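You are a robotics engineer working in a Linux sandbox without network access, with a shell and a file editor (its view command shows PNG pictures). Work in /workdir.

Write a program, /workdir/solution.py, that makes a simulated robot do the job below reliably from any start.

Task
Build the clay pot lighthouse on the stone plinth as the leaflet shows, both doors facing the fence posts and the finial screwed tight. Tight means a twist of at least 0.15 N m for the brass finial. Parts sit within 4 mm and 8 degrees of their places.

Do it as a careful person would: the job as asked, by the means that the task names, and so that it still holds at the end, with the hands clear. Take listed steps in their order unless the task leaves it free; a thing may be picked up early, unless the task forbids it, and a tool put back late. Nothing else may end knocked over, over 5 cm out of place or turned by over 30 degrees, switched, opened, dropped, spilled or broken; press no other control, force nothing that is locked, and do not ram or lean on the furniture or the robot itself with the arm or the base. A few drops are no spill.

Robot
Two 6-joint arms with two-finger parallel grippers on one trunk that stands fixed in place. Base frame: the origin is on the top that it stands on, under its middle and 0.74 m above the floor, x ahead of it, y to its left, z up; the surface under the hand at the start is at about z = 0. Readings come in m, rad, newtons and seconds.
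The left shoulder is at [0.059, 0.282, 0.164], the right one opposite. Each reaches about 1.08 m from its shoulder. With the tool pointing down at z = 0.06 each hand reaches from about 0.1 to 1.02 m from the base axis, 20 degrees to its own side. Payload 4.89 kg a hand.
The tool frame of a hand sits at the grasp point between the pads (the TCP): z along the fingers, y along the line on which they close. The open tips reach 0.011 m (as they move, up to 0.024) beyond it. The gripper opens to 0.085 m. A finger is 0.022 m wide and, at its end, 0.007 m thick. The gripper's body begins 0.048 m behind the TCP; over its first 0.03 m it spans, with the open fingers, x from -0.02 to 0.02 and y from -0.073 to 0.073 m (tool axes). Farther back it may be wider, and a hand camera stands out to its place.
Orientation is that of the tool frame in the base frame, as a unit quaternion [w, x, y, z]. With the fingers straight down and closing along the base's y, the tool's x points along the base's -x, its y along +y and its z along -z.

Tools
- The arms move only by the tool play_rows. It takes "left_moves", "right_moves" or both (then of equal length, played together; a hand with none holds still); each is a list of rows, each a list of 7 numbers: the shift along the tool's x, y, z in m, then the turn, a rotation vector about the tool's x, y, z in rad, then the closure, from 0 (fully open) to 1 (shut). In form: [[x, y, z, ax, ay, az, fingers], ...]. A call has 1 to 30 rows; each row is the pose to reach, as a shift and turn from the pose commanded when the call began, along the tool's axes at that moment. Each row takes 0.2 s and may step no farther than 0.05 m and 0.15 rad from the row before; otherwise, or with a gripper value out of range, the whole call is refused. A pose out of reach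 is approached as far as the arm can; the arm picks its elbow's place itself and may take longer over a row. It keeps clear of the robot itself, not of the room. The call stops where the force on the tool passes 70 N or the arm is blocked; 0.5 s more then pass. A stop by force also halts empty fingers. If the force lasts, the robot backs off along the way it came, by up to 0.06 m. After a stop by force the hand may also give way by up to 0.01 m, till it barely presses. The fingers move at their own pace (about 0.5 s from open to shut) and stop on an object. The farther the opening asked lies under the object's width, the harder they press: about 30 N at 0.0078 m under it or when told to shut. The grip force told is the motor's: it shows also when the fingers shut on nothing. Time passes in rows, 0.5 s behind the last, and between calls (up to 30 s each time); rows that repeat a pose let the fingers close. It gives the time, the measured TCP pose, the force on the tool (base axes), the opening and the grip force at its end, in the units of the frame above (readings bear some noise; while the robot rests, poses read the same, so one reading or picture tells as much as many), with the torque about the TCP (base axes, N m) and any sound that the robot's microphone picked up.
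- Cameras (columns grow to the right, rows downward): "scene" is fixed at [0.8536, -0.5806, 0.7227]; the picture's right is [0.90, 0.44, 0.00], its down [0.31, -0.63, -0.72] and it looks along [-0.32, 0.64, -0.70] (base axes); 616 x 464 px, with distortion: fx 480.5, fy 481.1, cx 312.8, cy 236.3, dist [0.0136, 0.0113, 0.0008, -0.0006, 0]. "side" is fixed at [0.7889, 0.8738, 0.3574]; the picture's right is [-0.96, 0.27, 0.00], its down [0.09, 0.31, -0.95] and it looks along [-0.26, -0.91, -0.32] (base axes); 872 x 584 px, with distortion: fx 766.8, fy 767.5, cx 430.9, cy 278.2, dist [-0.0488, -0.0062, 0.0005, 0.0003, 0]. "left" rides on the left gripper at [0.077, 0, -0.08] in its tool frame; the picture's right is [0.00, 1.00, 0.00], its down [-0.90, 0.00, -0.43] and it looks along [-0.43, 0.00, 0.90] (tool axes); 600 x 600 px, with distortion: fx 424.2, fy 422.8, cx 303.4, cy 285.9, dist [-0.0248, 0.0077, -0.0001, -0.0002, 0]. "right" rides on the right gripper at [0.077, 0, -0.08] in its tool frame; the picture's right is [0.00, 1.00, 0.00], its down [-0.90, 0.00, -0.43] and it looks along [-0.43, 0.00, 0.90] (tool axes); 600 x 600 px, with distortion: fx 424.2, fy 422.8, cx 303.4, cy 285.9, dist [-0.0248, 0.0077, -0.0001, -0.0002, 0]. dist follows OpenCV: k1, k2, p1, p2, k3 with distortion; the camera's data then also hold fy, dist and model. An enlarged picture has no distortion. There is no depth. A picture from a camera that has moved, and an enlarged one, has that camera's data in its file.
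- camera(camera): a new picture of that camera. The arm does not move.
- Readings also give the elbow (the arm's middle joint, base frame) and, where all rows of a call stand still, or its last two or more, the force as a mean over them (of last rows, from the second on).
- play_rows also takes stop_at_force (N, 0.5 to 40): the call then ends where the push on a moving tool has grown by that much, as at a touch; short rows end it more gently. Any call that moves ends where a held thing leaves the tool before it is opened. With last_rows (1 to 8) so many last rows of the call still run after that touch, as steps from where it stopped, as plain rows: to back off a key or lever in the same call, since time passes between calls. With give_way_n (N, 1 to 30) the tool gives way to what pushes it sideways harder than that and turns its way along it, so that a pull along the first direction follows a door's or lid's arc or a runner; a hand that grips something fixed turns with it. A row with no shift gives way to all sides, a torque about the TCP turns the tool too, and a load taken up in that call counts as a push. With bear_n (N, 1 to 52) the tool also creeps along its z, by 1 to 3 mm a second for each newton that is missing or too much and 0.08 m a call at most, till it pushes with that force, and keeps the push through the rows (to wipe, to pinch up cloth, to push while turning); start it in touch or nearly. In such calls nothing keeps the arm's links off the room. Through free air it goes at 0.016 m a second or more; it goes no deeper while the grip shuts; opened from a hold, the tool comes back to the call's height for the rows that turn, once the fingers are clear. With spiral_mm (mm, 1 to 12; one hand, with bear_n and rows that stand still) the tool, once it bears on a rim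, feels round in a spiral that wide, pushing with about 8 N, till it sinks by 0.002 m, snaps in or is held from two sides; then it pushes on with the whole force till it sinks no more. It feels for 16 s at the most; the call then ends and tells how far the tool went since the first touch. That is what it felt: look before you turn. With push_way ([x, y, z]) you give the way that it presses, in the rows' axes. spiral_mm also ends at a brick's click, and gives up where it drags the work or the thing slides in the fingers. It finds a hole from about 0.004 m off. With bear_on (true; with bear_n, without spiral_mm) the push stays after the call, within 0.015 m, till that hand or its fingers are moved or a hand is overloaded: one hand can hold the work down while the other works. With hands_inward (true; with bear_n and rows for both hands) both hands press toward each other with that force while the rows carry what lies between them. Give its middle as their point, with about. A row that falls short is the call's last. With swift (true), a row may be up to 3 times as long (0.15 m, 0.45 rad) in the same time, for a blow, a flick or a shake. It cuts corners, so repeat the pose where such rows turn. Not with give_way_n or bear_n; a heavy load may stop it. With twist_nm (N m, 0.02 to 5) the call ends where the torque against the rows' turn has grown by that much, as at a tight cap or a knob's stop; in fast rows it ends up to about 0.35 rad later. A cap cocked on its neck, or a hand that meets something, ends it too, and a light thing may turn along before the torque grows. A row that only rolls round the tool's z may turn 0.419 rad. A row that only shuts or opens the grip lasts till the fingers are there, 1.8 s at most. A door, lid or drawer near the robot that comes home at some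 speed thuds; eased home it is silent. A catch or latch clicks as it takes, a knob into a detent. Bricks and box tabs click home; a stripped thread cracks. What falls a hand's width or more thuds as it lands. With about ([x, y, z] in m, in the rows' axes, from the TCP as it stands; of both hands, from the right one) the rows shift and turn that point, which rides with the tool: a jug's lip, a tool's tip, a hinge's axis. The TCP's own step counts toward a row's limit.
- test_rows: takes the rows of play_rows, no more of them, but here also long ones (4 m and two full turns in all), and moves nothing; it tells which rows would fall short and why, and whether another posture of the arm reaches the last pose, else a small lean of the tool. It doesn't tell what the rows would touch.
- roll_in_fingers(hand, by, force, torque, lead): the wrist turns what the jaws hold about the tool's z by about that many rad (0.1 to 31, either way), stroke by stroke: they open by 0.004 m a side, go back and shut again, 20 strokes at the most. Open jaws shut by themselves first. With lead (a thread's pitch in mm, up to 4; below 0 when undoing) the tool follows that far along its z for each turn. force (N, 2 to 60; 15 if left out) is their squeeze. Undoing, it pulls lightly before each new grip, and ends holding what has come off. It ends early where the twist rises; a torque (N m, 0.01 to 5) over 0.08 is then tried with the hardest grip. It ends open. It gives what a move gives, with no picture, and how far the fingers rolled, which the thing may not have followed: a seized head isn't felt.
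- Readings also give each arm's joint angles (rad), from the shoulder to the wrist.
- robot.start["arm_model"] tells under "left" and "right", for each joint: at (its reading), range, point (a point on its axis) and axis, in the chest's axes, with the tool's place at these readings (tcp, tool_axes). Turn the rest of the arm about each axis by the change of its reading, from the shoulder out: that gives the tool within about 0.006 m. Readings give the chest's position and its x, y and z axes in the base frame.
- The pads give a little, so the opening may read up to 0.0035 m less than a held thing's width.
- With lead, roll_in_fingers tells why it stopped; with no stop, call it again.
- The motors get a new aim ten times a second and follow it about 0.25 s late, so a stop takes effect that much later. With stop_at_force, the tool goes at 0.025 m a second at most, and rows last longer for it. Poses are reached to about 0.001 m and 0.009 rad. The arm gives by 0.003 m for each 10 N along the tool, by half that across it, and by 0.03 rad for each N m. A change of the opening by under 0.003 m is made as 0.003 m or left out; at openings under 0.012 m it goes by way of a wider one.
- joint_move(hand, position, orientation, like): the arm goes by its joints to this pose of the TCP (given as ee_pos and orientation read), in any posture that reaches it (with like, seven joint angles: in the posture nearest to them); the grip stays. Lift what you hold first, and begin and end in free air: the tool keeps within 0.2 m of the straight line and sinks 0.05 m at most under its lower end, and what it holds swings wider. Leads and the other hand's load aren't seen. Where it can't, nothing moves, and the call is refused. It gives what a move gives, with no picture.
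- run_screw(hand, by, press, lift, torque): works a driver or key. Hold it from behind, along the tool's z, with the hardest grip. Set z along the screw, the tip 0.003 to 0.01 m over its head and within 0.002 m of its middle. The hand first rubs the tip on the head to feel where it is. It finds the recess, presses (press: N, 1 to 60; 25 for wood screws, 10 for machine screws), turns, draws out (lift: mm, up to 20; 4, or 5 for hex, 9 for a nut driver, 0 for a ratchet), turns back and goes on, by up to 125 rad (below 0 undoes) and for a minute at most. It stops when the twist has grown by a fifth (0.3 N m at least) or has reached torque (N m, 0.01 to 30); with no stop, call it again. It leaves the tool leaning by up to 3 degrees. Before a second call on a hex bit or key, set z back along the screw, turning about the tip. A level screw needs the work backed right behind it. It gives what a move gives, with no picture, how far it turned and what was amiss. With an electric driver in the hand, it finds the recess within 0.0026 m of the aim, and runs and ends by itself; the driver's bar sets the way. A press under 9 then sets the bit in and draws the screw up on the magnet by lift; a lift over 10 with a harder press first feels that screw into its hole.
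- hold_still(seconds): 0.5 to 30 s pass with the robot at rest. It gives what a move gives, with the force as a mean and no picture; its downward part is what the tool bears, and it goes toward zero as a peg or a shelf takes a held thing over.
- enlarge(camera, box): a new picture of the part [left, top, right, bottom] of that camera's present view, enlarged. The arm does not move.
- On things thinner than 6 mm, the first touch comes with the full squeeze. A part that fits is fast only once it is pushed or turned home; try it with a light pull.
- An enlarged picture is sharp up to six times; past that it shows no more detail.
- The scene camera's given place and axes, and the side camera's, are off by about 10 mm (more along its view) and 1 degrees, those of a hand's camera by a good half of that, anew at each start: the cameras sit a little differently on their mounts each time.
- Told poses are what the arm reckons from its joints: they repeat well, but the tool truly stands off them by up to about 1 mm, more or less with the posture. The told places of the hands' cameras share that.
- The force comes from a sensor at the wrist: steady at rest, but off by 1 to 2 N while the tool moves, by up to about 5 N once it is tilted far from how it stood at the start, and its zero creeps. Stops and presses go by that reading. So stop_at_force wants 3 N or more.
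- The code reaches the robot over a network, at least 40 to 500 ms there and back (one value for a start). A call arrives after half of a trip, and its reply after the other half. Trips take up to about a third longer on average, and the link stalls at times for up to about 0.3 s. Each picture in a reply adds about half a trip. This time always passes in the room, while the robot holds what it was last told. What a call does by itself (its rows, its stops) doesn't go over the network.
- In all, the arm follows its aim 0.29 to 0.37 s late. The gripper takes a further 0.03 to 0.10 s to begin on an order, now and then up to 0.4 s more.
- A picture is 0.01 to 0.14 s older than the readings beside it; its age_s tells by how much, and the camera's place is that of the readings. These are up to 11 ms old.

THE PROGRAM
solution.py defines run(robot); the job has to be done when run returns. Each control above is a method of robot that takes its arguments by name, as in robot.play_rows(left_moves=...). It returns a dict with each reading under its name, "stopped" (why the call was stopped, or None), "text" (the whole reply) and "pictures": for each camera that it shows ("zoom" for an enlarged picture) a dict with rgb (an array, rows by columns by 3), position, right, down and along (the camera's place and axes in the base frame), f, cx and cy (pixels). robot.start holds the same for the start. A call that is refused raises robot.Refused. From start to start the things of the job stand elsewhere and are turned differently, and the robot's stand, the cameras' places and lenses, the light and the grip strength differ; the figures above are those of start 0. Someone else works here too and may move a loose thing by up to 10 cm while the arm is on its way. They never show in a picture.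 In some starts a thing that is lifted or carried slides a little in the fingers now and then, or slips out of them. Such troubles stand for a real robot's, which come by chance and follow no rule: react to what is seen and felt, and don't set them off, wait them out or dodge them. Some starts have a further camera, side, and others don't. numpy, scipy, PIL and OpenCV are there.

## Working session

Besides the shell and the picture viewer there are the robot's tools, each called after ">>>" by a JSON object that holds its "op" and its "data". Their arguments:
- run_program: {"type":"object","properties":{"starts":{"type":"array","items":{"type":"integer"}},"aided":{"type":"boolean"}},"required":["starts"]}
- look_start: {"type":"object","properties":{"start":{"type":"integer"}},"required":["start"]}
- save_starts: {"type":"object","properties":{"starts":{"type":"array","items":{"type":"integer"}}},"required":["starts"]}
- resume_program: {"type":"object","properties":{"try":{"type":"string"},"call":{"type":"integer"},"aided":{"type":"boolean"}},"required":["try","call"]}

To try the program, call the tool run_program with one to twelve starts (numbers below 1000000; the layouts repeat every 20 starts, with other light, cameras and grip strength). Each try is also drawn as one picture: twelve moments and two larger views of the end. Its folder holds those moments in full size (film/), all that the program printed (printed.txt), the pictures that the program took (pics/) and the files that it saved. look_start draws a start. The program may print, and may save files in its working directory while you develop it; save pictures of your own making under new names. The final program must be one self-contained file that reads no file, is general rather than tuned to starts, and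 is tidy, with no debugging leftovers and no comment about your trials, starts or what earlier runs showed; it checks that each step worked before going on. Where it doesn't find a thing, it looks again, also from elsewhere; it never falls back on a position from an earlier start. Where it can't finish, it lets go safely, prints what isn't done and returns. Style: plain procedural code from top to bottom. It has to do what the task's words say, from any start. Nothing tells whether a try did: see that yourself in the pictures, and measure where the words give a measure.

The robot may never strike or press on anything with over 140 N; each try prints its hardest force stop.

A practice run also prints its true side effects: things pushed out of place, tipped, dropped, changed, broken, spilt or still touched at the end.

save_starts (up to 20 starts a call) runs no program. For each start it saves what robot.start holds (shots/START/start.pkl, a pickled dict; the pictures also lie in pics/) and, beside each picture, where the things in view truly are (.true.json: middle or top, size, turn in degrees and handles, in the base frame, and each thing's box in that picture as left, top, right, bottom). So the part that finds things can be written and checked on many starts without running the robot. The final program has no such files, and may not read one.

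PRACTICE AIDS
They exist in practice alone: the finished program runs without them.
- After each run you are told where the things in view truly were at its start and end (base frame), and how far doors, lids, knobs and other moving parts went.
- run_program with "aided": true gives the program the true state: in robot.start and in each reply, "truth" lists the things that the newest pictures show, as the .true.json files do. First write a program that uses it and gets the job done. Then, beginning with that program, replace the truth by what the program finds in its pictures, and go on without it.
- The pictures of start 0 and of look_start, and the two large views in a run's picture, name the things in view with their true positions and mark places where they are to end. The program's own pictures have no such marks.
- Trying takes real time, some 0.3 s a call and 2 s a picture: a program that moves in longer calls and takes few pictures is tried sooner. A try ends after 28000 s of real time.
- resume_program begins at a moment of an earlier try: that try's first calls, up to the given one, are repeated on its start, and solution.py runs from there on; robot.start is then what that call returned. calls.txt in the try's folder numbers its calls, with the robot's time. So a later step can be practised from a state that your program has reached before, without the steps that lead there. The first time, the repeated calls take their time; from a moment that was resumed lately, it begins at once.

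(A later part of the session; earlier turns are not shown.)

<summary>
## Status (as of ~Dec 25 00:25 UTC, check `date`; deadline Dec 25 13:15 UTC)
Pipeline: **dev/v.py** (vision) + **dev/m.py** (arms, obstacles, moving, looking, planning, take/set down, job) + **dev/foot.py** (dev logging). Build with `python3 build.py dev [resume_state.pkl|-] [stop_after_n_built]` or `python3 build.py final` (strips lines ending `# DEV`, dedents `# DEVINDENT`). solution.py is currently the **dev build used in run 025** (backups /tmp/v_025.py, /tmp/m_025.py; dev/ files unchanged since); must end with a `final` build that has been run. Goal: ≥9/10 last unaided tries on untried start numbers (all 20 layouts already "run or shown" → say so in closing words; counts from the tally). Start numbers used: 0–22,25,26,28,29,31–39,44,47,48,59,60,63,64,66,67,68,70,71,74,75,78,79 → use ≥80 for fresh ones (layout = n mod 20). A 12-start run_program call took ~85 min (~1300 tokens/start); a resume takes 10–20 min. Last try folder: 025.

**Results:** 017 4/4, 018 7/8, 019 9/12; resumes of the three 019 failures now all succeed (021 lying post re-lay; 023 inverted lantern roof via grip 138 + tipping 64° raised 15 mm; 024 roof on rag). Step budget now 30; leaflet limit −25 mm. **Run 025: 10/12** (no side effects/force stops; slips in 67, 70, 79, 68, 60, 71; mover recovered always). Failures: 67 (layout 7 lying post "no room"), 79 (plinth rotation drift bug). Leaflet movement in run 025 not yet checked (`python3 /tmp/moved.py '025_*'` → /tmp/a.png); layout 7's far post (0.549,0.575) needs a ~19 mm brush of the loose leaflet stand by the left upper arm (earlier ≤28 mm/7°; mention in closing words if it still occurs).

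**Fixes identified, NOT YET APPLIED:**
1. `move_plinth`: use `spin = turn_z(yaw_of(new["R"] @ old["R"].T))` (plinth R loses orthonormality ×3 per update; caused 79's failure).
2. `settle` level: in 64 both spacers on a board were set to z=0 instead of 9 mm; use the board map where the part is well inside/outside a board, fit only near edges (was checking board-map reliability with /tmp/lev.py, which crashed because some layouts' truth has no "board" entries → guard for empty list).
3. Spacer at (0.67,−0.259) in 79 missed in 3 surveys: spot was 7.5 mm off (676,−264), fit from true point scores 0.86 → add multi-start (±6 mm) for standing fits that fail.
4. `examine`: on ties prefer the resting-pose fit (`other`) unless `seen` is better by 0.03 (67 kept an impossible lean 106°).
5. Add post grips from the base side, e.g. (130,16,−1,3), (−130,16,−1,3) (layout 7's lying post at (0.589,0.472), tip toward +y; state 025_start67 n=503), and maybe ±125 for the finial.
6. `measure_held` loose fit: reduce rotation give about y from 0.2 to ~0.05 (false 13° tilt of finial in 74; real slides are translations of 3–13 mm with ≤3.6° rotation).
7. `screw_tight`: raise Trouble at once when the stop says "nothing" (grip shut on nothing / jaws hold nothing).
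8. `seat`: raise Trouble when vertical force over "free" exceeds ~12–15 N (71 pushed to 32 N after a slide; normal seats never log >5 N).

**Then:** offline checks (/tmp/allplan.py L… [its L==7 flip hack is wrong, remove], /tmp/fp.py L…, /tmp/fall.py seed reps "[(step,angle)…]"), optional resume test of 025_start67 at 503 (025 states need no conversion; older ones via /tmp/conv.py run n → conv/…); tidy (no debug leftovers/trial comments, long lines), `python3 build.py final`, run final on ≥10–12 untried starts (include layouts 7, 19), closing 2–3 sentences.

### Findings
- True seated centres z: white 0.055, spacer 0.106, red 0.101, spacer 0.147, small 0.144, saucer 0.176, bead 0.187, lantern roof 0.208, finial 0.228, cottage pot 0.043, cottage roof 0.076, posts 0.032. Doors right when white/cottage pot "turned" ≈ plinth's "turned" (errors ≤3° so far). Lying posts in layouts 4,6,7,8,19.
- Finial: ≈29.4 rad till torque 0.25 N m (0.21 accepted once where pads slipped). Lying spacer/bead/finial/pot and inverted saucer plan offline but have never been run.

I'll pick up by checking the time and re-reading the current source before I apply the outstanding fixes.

```bash
cd /workdir && wc dev/v.py dev/m.py dev/foot.py build.py && cat build.py && cat ed.py && sed -n 1,330p dev/v.py
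```

```text
  666  4081 31947 dev/v.py
 1213  6998 56680 dev/m.py
   42   202  1914 dev/foot.py
   15    48   687 build.py
 1936 11329 91228 total
import sys,re
"""build.py dev [resume.pkl|-] [stop_after] | final"""
src=open('/workdir/dev/v.py').read().rstrip('\n')+'\n'+open('/workdir/dev/m.py').read()
if sys.argv[1]=='final':
    out=[]
    for l in src.split('\n'):
        if l.endswith('# DEV'): continue
        if l.endswith('# DEVINDENT'): l=l[4:].replace('  # DEVINDENT','')
        out.append(l)
    src='\n'.join(out)
else:
    res=sys.argv[2] if len(sys.argv)>2 and sys.argv[2]!='-' else ''
    if res and not res.startswith('/'): res='/workdir/'+res
    src+='\nRESUME=%r\nSTOP_AFTER=%d\n'%(res,int(sys.argv[3]) if len(sys.argv)>3 else 99)+open('/workdir/dev/foot.py').read()
open('/workdir/solution.py','w').write(src)
class Ed:
    def __init__(s,f): s.f='/workdir/dev/'+f; s.s=open(s.f).read()
    def __call__(s,a,b):
        assert s.s.count(a)==1,(s.s.count(a),a); s.s=s.s.replace(a,b); open(s.f,'w').write(s.s)
    def fn(s,name,new):
        import re
        i=s.s.index('\ndef %s('%name)+1; m=re.search(r'\n\n\n(?=\S)',s.s[i:]); j=i+m.start() if m else len(s.s)-1
        s.s=s.s[:i]+new.strip('\n')+s.s[j:]; open(s.f,'w').write(s.s)
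m=Ed('m.py'); v=Ed('v.py')
"""Builds the clay pot lighthouse on its plinth, in the order of the leaflet."""
import functools
import itertools

import cv2
import numpy as np
from scipy.interpolate import RegularGridInterpolator
from scipy.optimize import least_squares
from scipy.spatial import cKDTree
from scipy.spatial.transform import Rotation

# ---------------------------------------------------------------- the kit

RED, YELLOW, BLUE, WHITE, BLACK, CANE, STONE, HOLE, STEEL, PLAIN = range(10)
UP = np.array([0.0, 0.0, 1.0])
HEADINGS = np.arange(12) * np.pi / 6


def lathe(paint, *corners):
    """A turned part from its corners (radius mm, height mm, paint of the face that follows)."""
    corners = np.array(corners, float)
    profile = corners[:, :2] / 1000
    return dict(paint=paint, profile=profile, faces=corners[:-1, 2].astype(int),
                radius=profile[:, 0].max(), height=profile[:, 1].max())


def pot(body, rim, r_rim, h_rim, r_low, r_top, height):
    ceiling = height - 4.6
    return lathe(body, (5.1, ceiling, HOLE), (r_top - 3, ceiling, HOLE), (r_rim - 4, 0, rim),
                 (r_rim, 0, rim), (r_rim - 0.5, h_rim, rim), (r_low, h_rim + 2.2, body),
                 (r_top, height, body), (5.1, height, HOLE), (5.1, ceiling, HOLE))


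def tube(paint, radius, height):
    return lathe(paint, (4.9, 0, paint), (radius, 0, paint), (radius, height - 0.3, paint),
                 (4.9, height, HOLE), (4.9, 0, HOLE))


KINDS = {
    "white pot": pot(WHITE, RED, 38, 12.3, 35.7, 22.7, 66),
    "red pot": pot(RED, WHITE, 33, 10.5, 30.5, 19.6, 55),
    "small pot": pot(WHITE, RED, 29, 9.8, 26.6, 17.0, 51),
    "cottage pot": pot(YELLOW, YELLOW, 26, 8.3, 23.9, 15.1, 42),
    "spacer": tube(CANE, 10.5, 36),
    "bead": tube(YELLOW, 13.9, 26),
    "saucer": lathe(BLACK, (4.9, 0, BLACK), (27.2, 0, BLACK), (27.2, 13.7, BLACK), (23.4, 13.7, BLACK),
                    (23.4, 4.7, BLACK), (4.9, 4.7, PLAIN), (4.9, 0, PLAIN)),
    "lantern roof": lathe(RED, (6, 0, RED), (21, 0, RED), (21, 8, RED), (4.7, 16, HOLE), (4.7, 2, HOLE)),
    "cottage roof": lathe(BLUE, (0, 0, BLUE), (23.8, 0, BLUE), (23.8, 7.9, BLUE), (0, 24.2, BLUE)),
    "finial": lathe(YELLOW, (0, 0, YELLOW), (12, 0, YELLOW), (12, 12.7, YELLOW), (8.5, 13, YELLOW),
                    (8.5, 18, YELLOW), (4, 22.5, YELLOW), (0, 24, YELLOW)),
    "post": lathe(WHITE, (0, 0, WHITE), (5.7, 0, WHITE), (7, 1.3, WHITE), (7, 40, WHITE), (3, 44, WHITE),
                  (0, 44, WHITE)),
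    "rod": lathe(STEEL, (4, 22, STEEL), (4, 223, STEEL), (3.2, 224, STEEL), (0, 224, STEEL)),
    "dowel": lathe(CANE, (4, 22, CANE), (4, 73, CANE), (2, 75, CANE), (0, 75, CANE)),
}
# The angles (degrees) by which parts lean when they have fallen over.
TOPPLED = {kind: (105.5, 180) if "pot" in kind else (90,) for kind in KINDS} | {
    "saucer": (90, 180), "lantern roof": (90, 180), "cottage roof": (90, 146)}
ORDER = ["white pot", "spacer", "red pot", "spacer", "small pot", "saucer", "bead", "lantern roof", "finial",
         "cottage pot", "cottage roof", "post", "post", "post", "post"]

# The plinth's own x runs from the rod toward the fence.
DECK = 0.022
ROD, DOWEL = np.array([-0.025, 0.04, 0.0]), np.array([-0.028, -0.055, 0.0])
PLINTH_HALF = np.array([0.075, 0.1])
HOLES = np.array([[0.054, across, DECK] for across in (-0.075, -0.025, 0.025, 0.075)])
HOLE_RADIUS, HOLE_DEPTH = 0.0073, 0.012

BOARD_HALF, BOARD_TOP = np.array([0.135, 0.1]), 0.009
LEAFLET_HALF, LEAFLET_FOOT, LEAFLET_LENGTH, LEAFLET_LEAN = 0.2105, 0.0068, 0.3073, np.radians(30.5)

CAMERA_PLACE = np.array([0.077, 0, -0.08])
CAMERA_AXES = np.array([[0, -0.9028, -0.43], [1, 0, 0], [0, -0.43, 0.9028]])
OPEN = 0.085

STATE = {}

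# ---------------------------------------------------------------- geometry


def unit(v):
    return v / np.maximum(np.linalg.norm(v, axis=-1, keepdims=True), 1e-12)


def turn(rotvec):
    return Rotation.from_rotvec(rotvec).as_matrix()


def turn_z(angle):
    return turn([0, 0, angle])


def rotvec(R):
    return Rotation.from_matrix(R).as_rotvec()


def ramp(x, middle, half):
    """0 to 1 as x goes from middle - half to middle + half."""
    return np.clip(0.5 + (x - middle) / (2 * half), 0, 1)


def grid(x0, x1, y0, y1, step, z):
    x, y = np.meshgrid(np.arange(x0, x1, step), np.arange(y0, y1, step))
    return np.dstack([x, y, np.full_like(x, z)])


SHEET = turn([0, -LEAFLET_LEAN, 0])


def centre(part):
    return part["p"] + part["R"][:, 2] * KINDS[part["kind"]]["height"] / 2


def cast(profile, origin, rays):
    """Distance to the first face of a turned part along each ray, and that face (-1 for none)."""
    r0, z0 = profile[:-1].T
    dr, dz = np.diff(profile, axis=0).T
    dz = np.where(abs(dz) < 1e-5, 1e-5, dz)
    e, g = r0 + dr / dz * (origin[2] - z0), dr / dz * rays[:, 2:]
    a = (rays[:, :2] ** 2).sum(1)[:, None] - g * g
    b = (rays[:, :2] @ origin[:2])[:, None] - e * g
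    c = origin[:2] @ origin[:2] - e * e
    with np.errstate(all="ignore"):
        t = (-b + np.array([-1, 1])[:, None, None] * np.sqrt(b * b - a * c)) / a
        along = (origin[2] + t * rays[:, 2:] - z0) / dz
        t = np.where((along >= 0) & (along <= 1) & (t > 0), t, np.inf).min(0)
    return t.min(1), np.where(np.isfinite(t.min(1)), t.argmin(1), -1)


def tip_reach(width):
    """How far the finger tips stand beyond the TCP at this opening."""
    return np.sqrt(0.0575 ** 2 - (width / 2 - 0.0055) ** 2) - 0.033


def chain(start, end, count):
    return np.linspace(np.array(start, float), np.array(end, float), count)


def carried(p, R, balls):
    """The middles and radii of balls that ride on a frame."""
    return p[..., None, :] + balls[:, :3] @ np.swapaxes(R, -1, -2), balls[:, 3]


def finger_balls(width):
    """Balls (x, y, z, radius; tool frame) that fill the fingers and their linkages."""
    y, tip = width / 2, tip_reach(width)
    knuckle, swing = tip - 0.0445, 0.68 - 9.4 * width
    crank = (0.0306 + 0.0317 * np.cos(swing), -0.0835 + 0.0317 * np.sin(swing))
    balls = [chain((x, y + 0.004, tip - 0.004, 0.0046), (x, y + 0.004, tip - 0.034, 0.0046), 6)
             for x in (-0.007, 0, 0.007)]
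    for x in (-0.006, 0.006):
        balls.append(chain((x, y + 0.009, knuckle + 0.02, 0.006), (x, y + 0.02, knuckle - 0.004, 0.011), 4))
        balls.append(chain((x, y + 0.024, knuckle - 0.012, 0.01), (x, *crank, 0.011), 4))
    for x in (-0.012, 0, 0.012):
        balls.append(chain((x, y + 0.008, knuckle, 0.008), (x, 0.013, -0.0775, 0.008), 6))
    balls = np.vstack(balls)
    return np.vstack([balls, balls * [1, -1, 1, 1]])


# ---------------------------------------------------------------- pictures


def make_view(picture, hand, tcp, width, other_arm, screens):
    """A picture without distortion, with the camera's place and what may stand before it."""
    rgb, f = picture["rgb"], picture["f"]
    if "dist" in picture:
        lens = np.array([[f, 0, picture["cx"]], [0, picture["fy"], picture["cy"]], [0, 0, 1]])
        ideal = np.array([[f, 0, picture["cx"]], [0, f, picture["cy"]], [0, 0, 1]])
        rgb = cv2.undistort(rgb, lens, np.array(picture["dist"], float), None, ideal)
    axes = Rotation.from_matrix(np.c_[picture["right"], picture["down"], picture["along"]]).as_matrix()
    tool = Rotation.from_matrix(axes @ CAMERA_AXES.T).as_matrix()
    balls = np.vstack([np.c_[carried(tcp, tool, finger_balls(width))], other_arm])
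    view = dict(hand=hand, img=cv2.GaussianBlur(rgb.astype(np.float32), (0, 0), 0.7), f=f,
                c=np.array([picture["cx"], picture["cy"]]), p=tcp + tool @ CAMERA_PLACE, R=axes,
                tool=(tcp, tool), robot=balls, screens=screens)
    mask_robot(view)
    return view


def mask_robot(view):
    view["free"] = np.zeros(view["img"].shape[:2], np.uint8)
    view["free"][6:-6, 6:-6] = 1
    p, R = eye(view)
    middles, radii = view["robot"][:, :3], view["robot"][:, 3]
    for uv, depth, radius in zip(project(view, middles), (middles - p) @ R[:, 2], radii):
        if depth > 2 * radius:
            cv2.circle(view["free"], tuple(int(c) for c in uv), int(1.15 * view["f"] * radius / depth), 0, -1)


def eye(view):
    """The camera's place and axes, corrected for how it sits on its mount."""
    mount = STATE["mount"][view["hand"]]
    return view["p"] + view["R"] @ mount[3:], view["R"] @ turn(mount[:3])


def project(view, points):
    p, R = eye(view)
    local = (points - p) @ R
    return view["c"] + view["f"] * local[..., :2] / np.maximum(local[..., 2:], 1e-3)


def lookup(image, uv, how=cv2.INTER_LINEAR):
    uv = np.asarray(uv, np.float32)
    return cv2.remap(image, uv, None, how) if uv.ndim == 3 else cv2.remap(image, uv[None], None, how)[0]


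def in_view(view, uv):
    return lookup(view["free"], uv, cv2.INTER_NEAREST) > 0


def hues(colours):
    """Redness, yellowness and lightness, all logarithmic."""
    logs = np.log(np.maximum(colours, 0) + 6)
    return np.stack([logs[..., 0] - logs[..., 1], logs[..., 1] - logs[..., 2],
                     np.maximum(logs[..., 0], logs[..., 2])], -1)


def wood_colour(views):
    bench = grid(0.36, 0.68, -0.4, 0.5, 0.005, 0)
    seen = [lookup(v["img"], project(v, bench))[in_view(v, project(v, bench))] for v in views]
    return np.median(hues(np.vstack(seen)), axis=0)


def paints(view, colours):
    """How much each colour looks like each paint, judged against the bench's wood."""
    a, b, light = np.moveaxis(hues(colours) - STATE["wood"][view["hand"]].astype(np.float32), -1, 0)
    red, blue = ramp(a, 0.45, 0.3), ramp(-a - b, 0.85, 0.25)
    grey = ramp(-a - b, 0.2, 0.17) * (1 - blue)
    return np.stack([red, ramp(b, 0.5, 0.3) * (1 - red), blue, grey * ramp(light, -0.65, 0.25),
                     ramp(-a - b, -0.05, 0.3) * (1 - blue) * ramp(light, -0.5, -0.7),
                     ramp(b, 0.09, 0.08) * ramp(b, 0.8, -0.15) * (1 - red),
                     grey * ramp(light, -1.0, 0.4), 2 * ramp(light, -0.8, -1.1), 0 * a + 1, 0 * a], -1)


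def hidden(view, points):
    """Which points the view's screening parts hide or nearly hide."""
    place, behind = eye(view)[0], np.zeros(len(points), bool)
    for part in view["screens"]:
        profile, origin = KINDS[part["kind"]]["profile"], (place - part["p"]) @ part["R"]
        rays = (points - place) @ part["R"]
        behind |= cast(profile + [0.0007, 0], origin, unit(rays))[0] < np.linalg.norm(rays, axis=1) - 0.003
    return behind


def find_edges(view, points, tangents, sides, reach, trust=0.0):
    """Looks across each modelled edge for a step between the paints on its two sides.

    A strong step between other colours counts by the share trust.
    Gives the step's offset in pixels, how clear it is (-1 where hidden), and the offset's
    derivative by the point's place."""
    p, R = eye(view)
    uv = project(view, points)
    along = unit(project(view, points + 1e-4 * tangents) - uv)
    across = along[:, ::-1] * [-1, 1]
    steps = np.arange(-int(2 * reach) - 4, int(2 * reach) + 5) / 2
    line = uv[:, None] + steps[:, None] * across[:, None]
    colours = sum(lookup(view["img"], line + k * along[:, None], cv2.INTER_CUBIC) for k in (-1, 0, 1)) / 3
    slope = np.linalg.norm(colours[:, 2:] - colours[:, :-2], axis=2)
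    before, here, after = slope[:, 2:-4], slope[:, 3:-3], slope[:, 4:-2]
    rows, steps = np.arange(len(uv)), steps[4:-4]
    likeness = paints(view, colours)
    first, second = likeness[rows, :, sides[:, 0]], likeness[rows, :, sides[:, 1]]
    change = first[:, :-8] - first[:, 8:] + second[:, 8:] - second[:, :-8]
    agree = np.where(sides[:, :1] == sides[:, 1:], 0.6 * np.minimum(first[:, :-8], first[:, 8:]),
                     np.clip(change / 0.3, 0, 1))
    agree = np.maximum(agree, trust * ramp(here, 5, 2.5) * np.where(sides[:, :1] == sides[:, 1:], 0.6, 1))
    merit = agree * np.sqrt(here) * ((here >= before) & (here > after)) * np.exp(-(steps / reach) ** 2)
    k = merit.argmax(1)
    a, b, c = before[rows, k], here[rows, k], after[rows, k]
    offset = steps[k] + np.clip(0.25 * (a - c) / np.minimum(a - 2 * b + c, -1e-6), -0.5, 0.5)
    clear = np.where(in_view(view, uv) & ~hidden(view, points), agree[rows, k] * ramp(b, 3, 2) * (merit[rows, k] > 0), -1)
    local = (points - p) @ R
    pull = view["f"] / local[:, 2:] * np.c_[across, -(across * local[:, :2]).sum(1) / local[:, 2]]
    return offset, clear, pull @ R.T


def edge_weights(offset, clear, reach):
    return 2 * np.sqrt(np.maximum(clear, 0) / (1 + (offset / (0.3 * reach)) ** 2))


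# ---------------------------------------------------------------- the parts


def outline(view, part):
    """The edges that a camera sees of a turned part: points, tangents, paints on either side."""
    kind = KINDS[part["kind"]]
    profile = kind["profile"]
    origin = (eye(view)[0] - part["p"]) @ part["R"]
    pixel = np.linalg.norm(origin) / view["f"]
    points, tangents = [], []
    for r, z in np.unique(profile[profile[:, 0] > 0], axis=0):
        angle = np.linspace(0, 2 * np.pi, int(12 + 1200 * r), endpoint=False)
        points.append(np.c_[r * np.cos(angle), r * np.sin(angle), z + 0 * angle])
        tangents.append(np.c_[-np.sin(angle), np.cos(angle), 0 * angle])
    for (r0, z0), (r1, z1) in zip(profile, profile[1:]):
        if z1 - z0 > 0.003:
            cosine = (r0 + (r1 - r0) / (z1 - z0) * (origin[2] - z0)) / max(np.hypot(*origin[:2]), 1e-6)
            for sign in (-1, 1) if abs(cosine) < 0.98 else ():
                angle = np.arctan2(origin[1], origin[0]) + sign * np.arccos(cosine)
                ends = np.array([[r * np.cos(angle), r * np.sin(angle), z] for r, z in ((r0, z0), (r1, z1))])
                line = np.linspace(*ends, int(4 + 300 * (z1 - z0)))[1:-1]
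                points.append(line)
                tangents.append(np.tile(unit(ends[1] - ends[0]), (len(line), 1)))
    points, tangents = np.vstack(points), np.vstack(tangents)
    rays = unit(points - origin)
    seen = cast(profile, origin, rays)[0] > np.linalg.norm(points - origin, axis=1) - 0.001
    seen &= points[:, 2] >= part.get("sunk", -1)
    points, tangents, rays = points[seen], tangents[seen], rays[seen]
    aside = pixel * unit(np.cross(rays, tangents))
    faces = np.stack([cast(profile, origin, unit(points + s * aside - origin))[1] for s in (-2, -0.1, 0.1, 2)], 1)
    colours = np.where(faces < 0, PLAIN, kind["faces"][faces])
    normals = unit(np.diff(profile, axis=0))
    crease = (normals[faces[:, 1]] * normals[faces[:, 2]]).sum(1) < 0.85
    keep = np.where(colours[:, 1] == colours[:, 2],
                    crease & (colours == colours[:, :1]).all(1) & (colours[:, 0] < HOLE),
                    (colours[:, 0] == colours[:, 1]) & (colours[:, 2] == colours[:, 3]))
    sides = colours[:, 1:3]
    sides[(sides == STEEL).any(1)] = STEEL
    return part["p"] + points[keep] @ part["R"].T, tangents[keep] @ part["R"].T, sides[keep]


def fit_part(views, guess, stiffness, reaches, trust=0.0):
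    """Moves a part till its outline lies on the edges in the views.

    stiffness (6 x 6) ties its turn and its centre to the guess. "score" tells the share of
    the outline that was found, leaving out the worst views."""
    part = dict(guess, score=0.0)
    half = KINDS[part["kind"]]["height"] / 2
    for reach in reaches:
```

```bash
cd /workdir && sed -n 330,670p dev/v.py
```

```text
    for reach in reaches:
        middle = centre(part)
        drift = np.r_[rotvec(part["R"] @ guess["R"].T), middle - centre(guess)]
        rows, wanted, shares = [stiffness], [-stiffness @ drift], []
        for view in views:
            if np.any(abs(project(view, middle) - view["c"]) > 1.2 * view["c"]):
                continue
            points, tangents, sides = outline(view, part)
            if len(points) < 10:
                continue
            pixels = float(np.clip(reach * view["f"] / np.linalg.norm(middle - view["p"]), 2, 30))
            offset, clear, pull = find_edges(view, points, tangents, sides, pixels, trust)
            weight = edge_weights(offset, clear, pixels) * np.sqrt(12 / len(points))
            rows.append(np.c_[np.cross(points - middle, pull), pull] * weight[:, None])
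            wanted.append(offset * weight)
            border = sides[:, 0] != sides[:, 1]
            if (clear[border] >= 0).mean() > (0.2 if trust else 0.5):
                shares.append((clear * (abs(offset) < 0.6 * pixels))[border & (clear >= 0)].mean())
        if not shares:
            return dict(part, score=0.0, views=0)
        best = sorted(shares)[(len(shares) - 1) // 3:]
        step = np.linalg.lstsq(np.vstack(rows), np.concatenate(wanted), rcond=None)[0]
        R = turn(step[:3]) @ part["R"]
        part.update(R=R, p=middle + step[3:] - R[:, 2] * half, score=float(np.mean(best)), views=len(shares))
    return part


def ties(tilt, level, height):
    return np.diag(1 / np.array([tilt, tilt, tilt, level, level, height]))


def paint_map(views, points):
    """The paints seen at these points, as the mean over the views, and the number of views."""
    total, count = 0, 0
    for view in views:
        uv = project(view, points)
        seen = in_view(view, uv)[..., None].astype(np.float32)
        total, count = total + paints(view, lookup(view["img"], uv)) * seen, count + seen
    return total / np.maximum(count, 1), count[..., 0]


def spots(layers, kind, most):
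    """Places where a patch of the part's paint and size shows."""
    found = []
    for height, points, likeness in layers:
        if height < kind["height"] + 0.006:
            size = 0.55 * kind["radius"] / (points[0, 1, 0] - points[0, 0, 0])
            paint = likeness[..., kind["paint"]] - (likeness[..., YELLOW] if kind["paint"] == CANE else 0)
            blob = cv2.GaussianBlur(paint, (0, 0), size) - cv2.GaussianBlur(paint, (0, 0), 2 * size)
            peak = (blob == cv2.dilate(blob, np.ones((7, 7)))) & (blob > 0.08)
            found += zip(blob[peak], points[peak])
    chosen = []
    for strength, point in sorted(found, key=lambda pair: -pair[0]):
        if len(chosen) < most and all(np.hypot(*(point - other)[:2]) > kind["radius"] + 0.005 for other in chosen):
            chosen.append(point)
    return chosen


def lean(part):
    return np.arccos(np.clip(part["R"][2, 2], -1, 1))


def yaw_of(R):
    return np.arctan2(R[1, 0] - R[0, 1], R[0, 0] + R[1, 1])


def posed(kind, middle, R):
    return dict(kind=kind, R=R, p=np.asarray(middle) - R[:, 2] * KINDS[kind]["height"] / 2)


def resting(kind, point, angle=0.0, heading=0.0):
    """A part that rests with its centre over a point, and leans by an angle toward a heading."""
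    radii, heights = KINDS[kind]["profile"].T
    drop = (radii * np.sin(angle) - (heights - KINDS[kind]["height"] / 2) * np.cos(angle)).max()
    return posed(kind, point + drop * UP, turn_z(heading) @ turn([0, angle, 0]))


def toppled(kind, point):
    """All the ways in which a part may have fallen over at a point."""
    return [resting(kind, point, np.radians(angle), heading) for angle in TOPPLED[kind]
            for heading in (HEADINGS if angle < 180 else HEADINGS[:1])]


def best_scored(fits):
    return max(fits, key=lambda fit: fit["score"])


def best_fit(views, kind, point, fallen):
    """The best pose of such a part about this point, standing or else fallen over."""
    wide, narrow = (0.012, 0.008, 0.005), (0.004, 0.003, 0.002, 0.002)
    ground, height = np.r_[point[:2], DECK if on_deck(point) else BOARD_TOP / 2], KINDS[kind]["height"]
    guesses = toppled(kind, ground) if fallen else [resting(kind, ground)]
    if fallen and height > 3 * KINDS[kind]["radius"]:
        guesses += [dict(guess, p=guess["p"] + 0.3 * height * guess["R"][:, 2]) for guess in guesses]
    tries = [fit_part(views, guess, ties(0.1, 0.01, 0.003), wide) for guess in guesses]
    tries = sorted(tries, key=lambda part: -part["score"])[:3]
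    best = best_scored(fit_part(views, part, ties(0.1, 0.01, 0.003), narrow) for part in tries)
    return dict(best, score=best["score"] - 0.1 * fallen)


def apart(one, other):
    room = KINDS[one["kind"]]["radius"] + KINDS[other["kind"]]["radius"]
    return np.linalg.norm(centre(one) - centre(other)) > 0.85 * room


def find_parts(views, wanted, known, area):
    """Finds parts of the wanted kinds (a list) within an area, apart from the known ones.

    It tries standing parts first, then fallen ones, and the rag last."""
    layers = []
    for height in (0.008, 0.02, 0.035):
        points = grid(*area, 0.002, height)
        points[on_deck(points), 2] += DECK
        layers.append((height, points, paint_map(views, points)[0]))
    kinds = sorted(set(wanted), key=lambda kind: -KINDS[kind]["radius"])
    places = {kind: [point for point in spots(layers, KINDS[kind], 40) if not under_leaflet(point)]
              for kind in kinds}
    found, doubtful = [], []

    def missing(kind):
        return wanted.count(kind) - sum(part["kind"] == kind for part in found)

    def accept(part, least):
        if part["score"] > least and missing(part["kind"]) and all(apart(part, other) for other in known + found):
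            found.append(part)

    def vacant(point):
        return all(np.hypot(*(point - centre(part))[:2]) > KINDS[part["kind"]]["radius"] + 0.004
                   for part in known + found)

    for on_rag, fallen, kind in itertools.product((False, True), (False, True), kinds):
        points = [point for point in places[kind] if (rag_gap(point) < 0.005) == on_rag]
        for point in itertools.islice(filter(vacant, points), missing(kind) + (5 if fallen or on_rag else 8)):
            if not missing(kind):
                break
            part = best_fit(views, kind, point, fallen)
            if not fallen and 0.48 < part["score"] < 0.8:
                part = best_scored([part, best_fit(views, kind, point, True)])
            if part["views"] > 1:
                accept(part, 0.72)
                doubtful.append(dict(part, score=part["score"] - 0.1 * on_rag))
    for part in sorted(doubtful, key=lambda part: -part["score"]):
        accept(part, 0.52)
    return found


def find_door(views, pot):
    """The door's bearing in the pot's own axes and True, or else the least seen bearing and False."""
    (r0, z0), (r1, z1) = KINDS[pot["kind"]]["profile"][5:7]
    bearing = np.radians(np.arange(360))
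    rise = np.r_[np.linspace(0.14, 0.38, 5), np.linspace(0.65, 0.85, 5)][:, None]
    outward = np.c_[np.cos(bearing), np.sin(bearing), 0 * bearing]
    wall = outward * (r0 + rise * (r1 - r0))[..., None] + UP * (z0 + rise * (z1 - z0))[..., None]
    wall, normals = pot["p"] + wall @ pot["R"].T, unit(outward + 0.26 * UP) @ pot["R"].T
    dark, sight = np.zeros(360), np.full(360, 1e-4)
    for view in views:
        uv, toward = project(view, wall), eye(view)[0] - wall[0]
        red = lookup(view["img"], uv)[..., 0] + 1
        facing = np.clip((unit(toward) * normals).sum(1) - 0.1, 0, 1)
        weight = in_view(view, uv).all(0) * (facing ** 2 * 0.4 / np.linalg.norm(toward, axis=1)) ** 2
        dark += weight * ramp(np.median(red[:5], axis=0) / np.median(red[5:], axis=0), 0.65, -0.25)
        sight += weight
    away = abs((np.arange(360)[:, None] - np.arange(360) + 180) % 360 - 180)
    match = (ramp(away, 17, -3) / 34 - ramp(away, 17, 3) * (away < 32) / 28) @ (dark / sight)
    if match.max() > 0.45:
        return bearing[match.argmax()], True
    return bearing[((away < 25) @ np.sqrt(sight)).argmin()], False


# ---------------------------------------------------------------- the plinth and the bench


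def match_rectangle(points, level, half, band, yaws, dots=None):
    """Where a rectangle best stands out from its surroundings in a top view: score, middle, yaw."""
    step, size = points[0, 1, 0] - points[0, 0, 0], np.hypot(*half) + band
    size = np.ceil(size / step) * step
    patch = grid(-size, size + step / 2, -size, size + step / 2, step, DECK)
    best = (-np.inf,)
    for yaw in yaws:
        local = patch @ turn_z(yaw)
        out = (abs(local[..., :2]) - half).max(-1)
        inner, outer = (out < 0) & (out > -band), (out > 0) & (out < band)
        score = cv2.filter2D(level, -1, inner / inner.sum() - outer / outer.sum(), borderType=0)
        if dots is not None:
            holes = np.linalg.norm(local[:, :, None] - HOLES, axis=-1).min(-1) < 0.004
            score += cv2.filter2D(dots, -1, holes / holes.sum(), borderType=0)
        k = np.unravel_index(score.argmax(), score.shape)
        best = max(best, (float(score[k]), tuple(points[k]), yaw))
    return best[0], np.array(best[1]), best[2]


def spot_plinth(view, yaws=np.radians(np.arange(0, 360, 4))):
    """The grey slab with its row of four holes, roughly, in one view."""
    points = grid(0.15, 0.85, -0.4, 0.5, 0.003, DECK)
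    uv = project(view, points)
    colours, seen = lookup(view["img"], uv), in_view(view, uv)
    light = hues(colours)[..., 2]
    dark = np.clip(cv2.medianBlur((light * 40).astype(np.uint8), 13) / 40 - light, 0, 0.6)
    dark = cv2.dilate(cv2.GaussianBlur(dark * seen, (0, 0), 1.2), np.ones((3, 3)))
    grey = (paints(view, colours)[..., STONE] - 0.5) * seen
    return match_rectangle(points, grey.astype(float), PLINTH_HALF, 0.02, yaws, dark)


def rectangle(corners):
    """Points and tangents round a rectangle."""
    sides = list(zip(corners, np.roll(corners, -1, axis=0)))
    return (np.vstack([np.linspace(a, b, 32)[1:-1] for a, b in sides]),
            np.vstack([np.tile(unit(b - a), (30, 1)) for a, b in sides]))


def plinth_outline(view, plinth):
    points, tangents = rectangle(np.c_[[[1, 1], [-1, 1], [-1, -1], [1, -1]] * PLINTH_HALF, np.full(4, DECK)])
    angle = np.arange(16) * np.pi / 8
    ring = np.c_[np.cos(angle), np.sin(angle), 0 * angle]
    points = np.vstack([points] + [hole + HOLE_RADIUS * ring for hole in HOLES])
    tangents = np.vstack([tangents] + [np.cross(ring, UP)] * 4)
    sides = np.array([[STONE, PLAIN]] * 120 + [[STONE, HOLE]] * 64)
    pieces = [(plinth["p"] + points @ plinth["R"].T, tangents @ plinth["R"].T, sides)]
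    pieces += [outline(view, peg) for peg in pegs(plinth)]
    return [np.vstack(piece) for piece in zip(*pieces)]


def leaflet_outline(_, leaflet):
    points, tangents = rectangle(np.array([[0, side * LEAFLET_HALF, up] for side, up in (
        (-1, LEAFLET_FOOT), (1, LEAFLET_FOOT), (1, LEAFLET_LENGTH), (-1, LEAFLET_LENGTH))]))
    R = leaflet["R"] @ SHEET
    return leaflet["p"] + points @ R.T, tangents @ R.T, np.array([[STONE, PLAIN]] * 120)


def pegs(plinth):
    return [dict(kind=kind, p=plinth["p"] + plinth["R"] @ place, R=plinth["R"])
            for kind, place in (("rod", ROD), ("dowel", DOWEL))]


def fit_stand(views, stand, reaches, edges=plinth_outline, with_mount=False):
    """Moves the plinth or the leaflet over the bench, and if asked the camera on its mount,
    till the edges agree in all views."""
    hand = views[0]["hand"]
    give = np.array([0.012] * 3 + [0.008] * 3) if with_mount else np.full(6, 1e-7)
    for reach in reaches:
        rows = [np.diag(np.r_[1 / give, 300, 300, 30])]
        wanted, shares = [np.r_[-with_mount * STATE["mount"][hand] / give, 0, 0, 0]], []
        for view in views:
            p, R = eye(view)
            points, tangents, sides = edges(view, stand)
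            offset, clear, pull = find_edges(view, points, tangents, sides, reach)
            weight = edge_weights(offset, clear, reach)
            rows.append(np.c_[-np.cross(points - p, pull) @ R, -pull @ R, pull[:, :2],
                              np.cross(points - stand["p"], pull)[:, 2]] * weight[:, None])
            wanted.append(offset * weight)
            shares.append((clear * (abs(offset) < 0.6 * reach))[(clear >= 0) & (sides[:, 0] == STONE)])
        step = np.linalg.lstsq(np.vstack(rows), np.concatenate(wanted), rcond=None)[0]
        STATE["mount"][hand] = STATE["mount"][hand] + step[:6]
        shares = np.concatenate(shares)
        stand = dict(p=stand["p"] + [*step[6:8], 0], R=turn_z(step[8]) @ stand["R"],
                     score=float(shares.sum() / max(len(shares), 40)))
    return stand


def calibrate(views):
    """Learns how a hand's camera sits on its mount from its views of the plinth; gives the plinth."""
    hand = views[0]["hand"]
    sightings = [(view, *spot_plinth(view)) for view in views]
    sightings = [(view, score, project(view, middle), middle, yaw) for view, score, middle, yaw in sightings
                 if score > 0.85]
    if len(sightings) < 3:
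        return dict(score=0.0)

    def misses(x):
        STATE["mount"][hand] = x[:6]
        pixels = [project(view, np.r_[x[6:], DECK]) - uv for view, _, uv, _, _ in sightings]
        return np.r_[np.concatenate(pixels) / 3, x[:3] / 0.012, x[3:6] / 0.008]

    middle, yaw = max(sightings, key=lambda sighting: sighting[1])[3:]
    x = least_squares(misses, np.r_[np.zeros(6), middle[:2]], loss="soft_l1", x_scale=0.01).x
    STATE["mount"][hand] = x[:6]
    plinth = dict(p=np.r_[x[6:], 0], R=turn_z(yaw))
    for reaches in ((14, 10, 7), (5, 4, 3, 2, 2)):
        for view in views:
            mask_robot(view)
        plinth = fit_stand(views, plinth, reaches, with_mount=True)
    return plinth


def map_bench(views, plinth):
    """Finds the leaflet's stand, the boards, the rag and the bare wood."""
    points = grid(0.1, 0.85, -0.6, 0.75, 0.003, 0.006)
    likeness, count = paint_map(views, points)
    shades = []
    for view in views:
        uv = project(view, points)
        shade = hues(lookup(view["img"], uv)) - STATE["wood"][view["hand"]]
        shades.append(np.where(in_view(view, uv)[..., None], shade, np.nan))
    shade = np.nan_to_num(np.ma.median(np.ma.masked_invalid(shades), axis=0).filled(-2.0))
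    wood = (abs(shade[..., 0]) < 0.13) & (abs(shade[..., 1]) < 0.13) & (shade[..., 2] > -0.55)
    light = np.where(wood, np.clip(shade[..., 2], -0.25, 0.5), -0.05)
    boards = []
    for _ in range(2):
        score, middle, yaw = match_rectangle(points, light, BOARD_HALF, 0.008, np.radians(np.arange(-12, 13)))
        boards.append(dict(p=middle, R=turn_z(yaw), half=BOARD_HALF, top=BOARD_TOP, score=score))
        light[(abs((points - middle) @ turn_z(yaw))[..., :2] < BOARD_HALF + 0.012).all(-1)] = 0
    rag = cv2.morphologyEx((likeness[..., [RED, YELLOW, CANE]].sum(-1) > 0.6).astype(np.uint8), cv2.MORPH_OPEN,
                           cv2.getStructuringElement(cv2.MORPH_ELLIPSE, (27, 27)))
    rag = points[::2, ::2][cv2.dilate(rag, np.ones((5, 5)))[::2, ::2] > 0]
    STATE.update(boards=boards, rag=rag, bench=points, bare=wood, leaflet=find_leaflet(views, plinth))


def find_leaflet(views, plinth):
    """The middle of the stand's lower front edge: pale paper behind it, wood before and beside it."""
    def sheet(across, up):
        return np.array([[-u * np.sin(LEAFLET_LEAN), a, u * np.cos(LEAFLET_LEAN)] for a in across for u in up])

    span, rise = np.linspace(-0.2, 0.2, 15), np.linspace(0.012, 0.1, 8)
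    inside = np.vstack([sheet(span, (0.009, 0.014)), sheet((-0.207, -0.203, 0.203, 0.207), rise)])
    outside = np.vstack([sheet(span, (0.003, -0.002)), sheet((-0.222, -0.217, 0.217, 0.222), rise)])
    best = dict(score=-np.inf)
    places = grid(0.2, 0.45, plinth["p"][1] - 0.12, plinth["p"][1] + 0.12, 0.005, 0).reshape(-1, 1, 3)
    for yaw in np.radians(np.arange(-16, 17, 2)):
        score = sum(sign * paint_map(views, places + probe @ turn_z(yaw).T)[0][..., STONE].mean(1)
                    for sign, probe in ((1, inside), (-1, outside)))
        if score.max() > best["score"]:
            best = dict(score=score.max(), p=places[score.argmax(), 0], R=turn_z(yaw))
    return fit_stand(views, best, (14, 10, 7, 5, 3, 2), leaflet_outline)


def on_deck(points):
    plinth = STATE["plinth"]["right"]
    return (abs((points - plinth["p"]) @ plinth["R"])[..., :2] < PLINTH_HALF).all(-1)


def under_leaflet(point):
    local = (point - STATE["leaflet"]["p"]) @ STATE["leaflet"]["R"]
    return local[0] < 0 and abs(local[1]) < LEAFLET_HALF


def rag_gap(point):
    return np.hypot(*(STATE["rag"] - point)[:, :2].T).min(initial=1)
```

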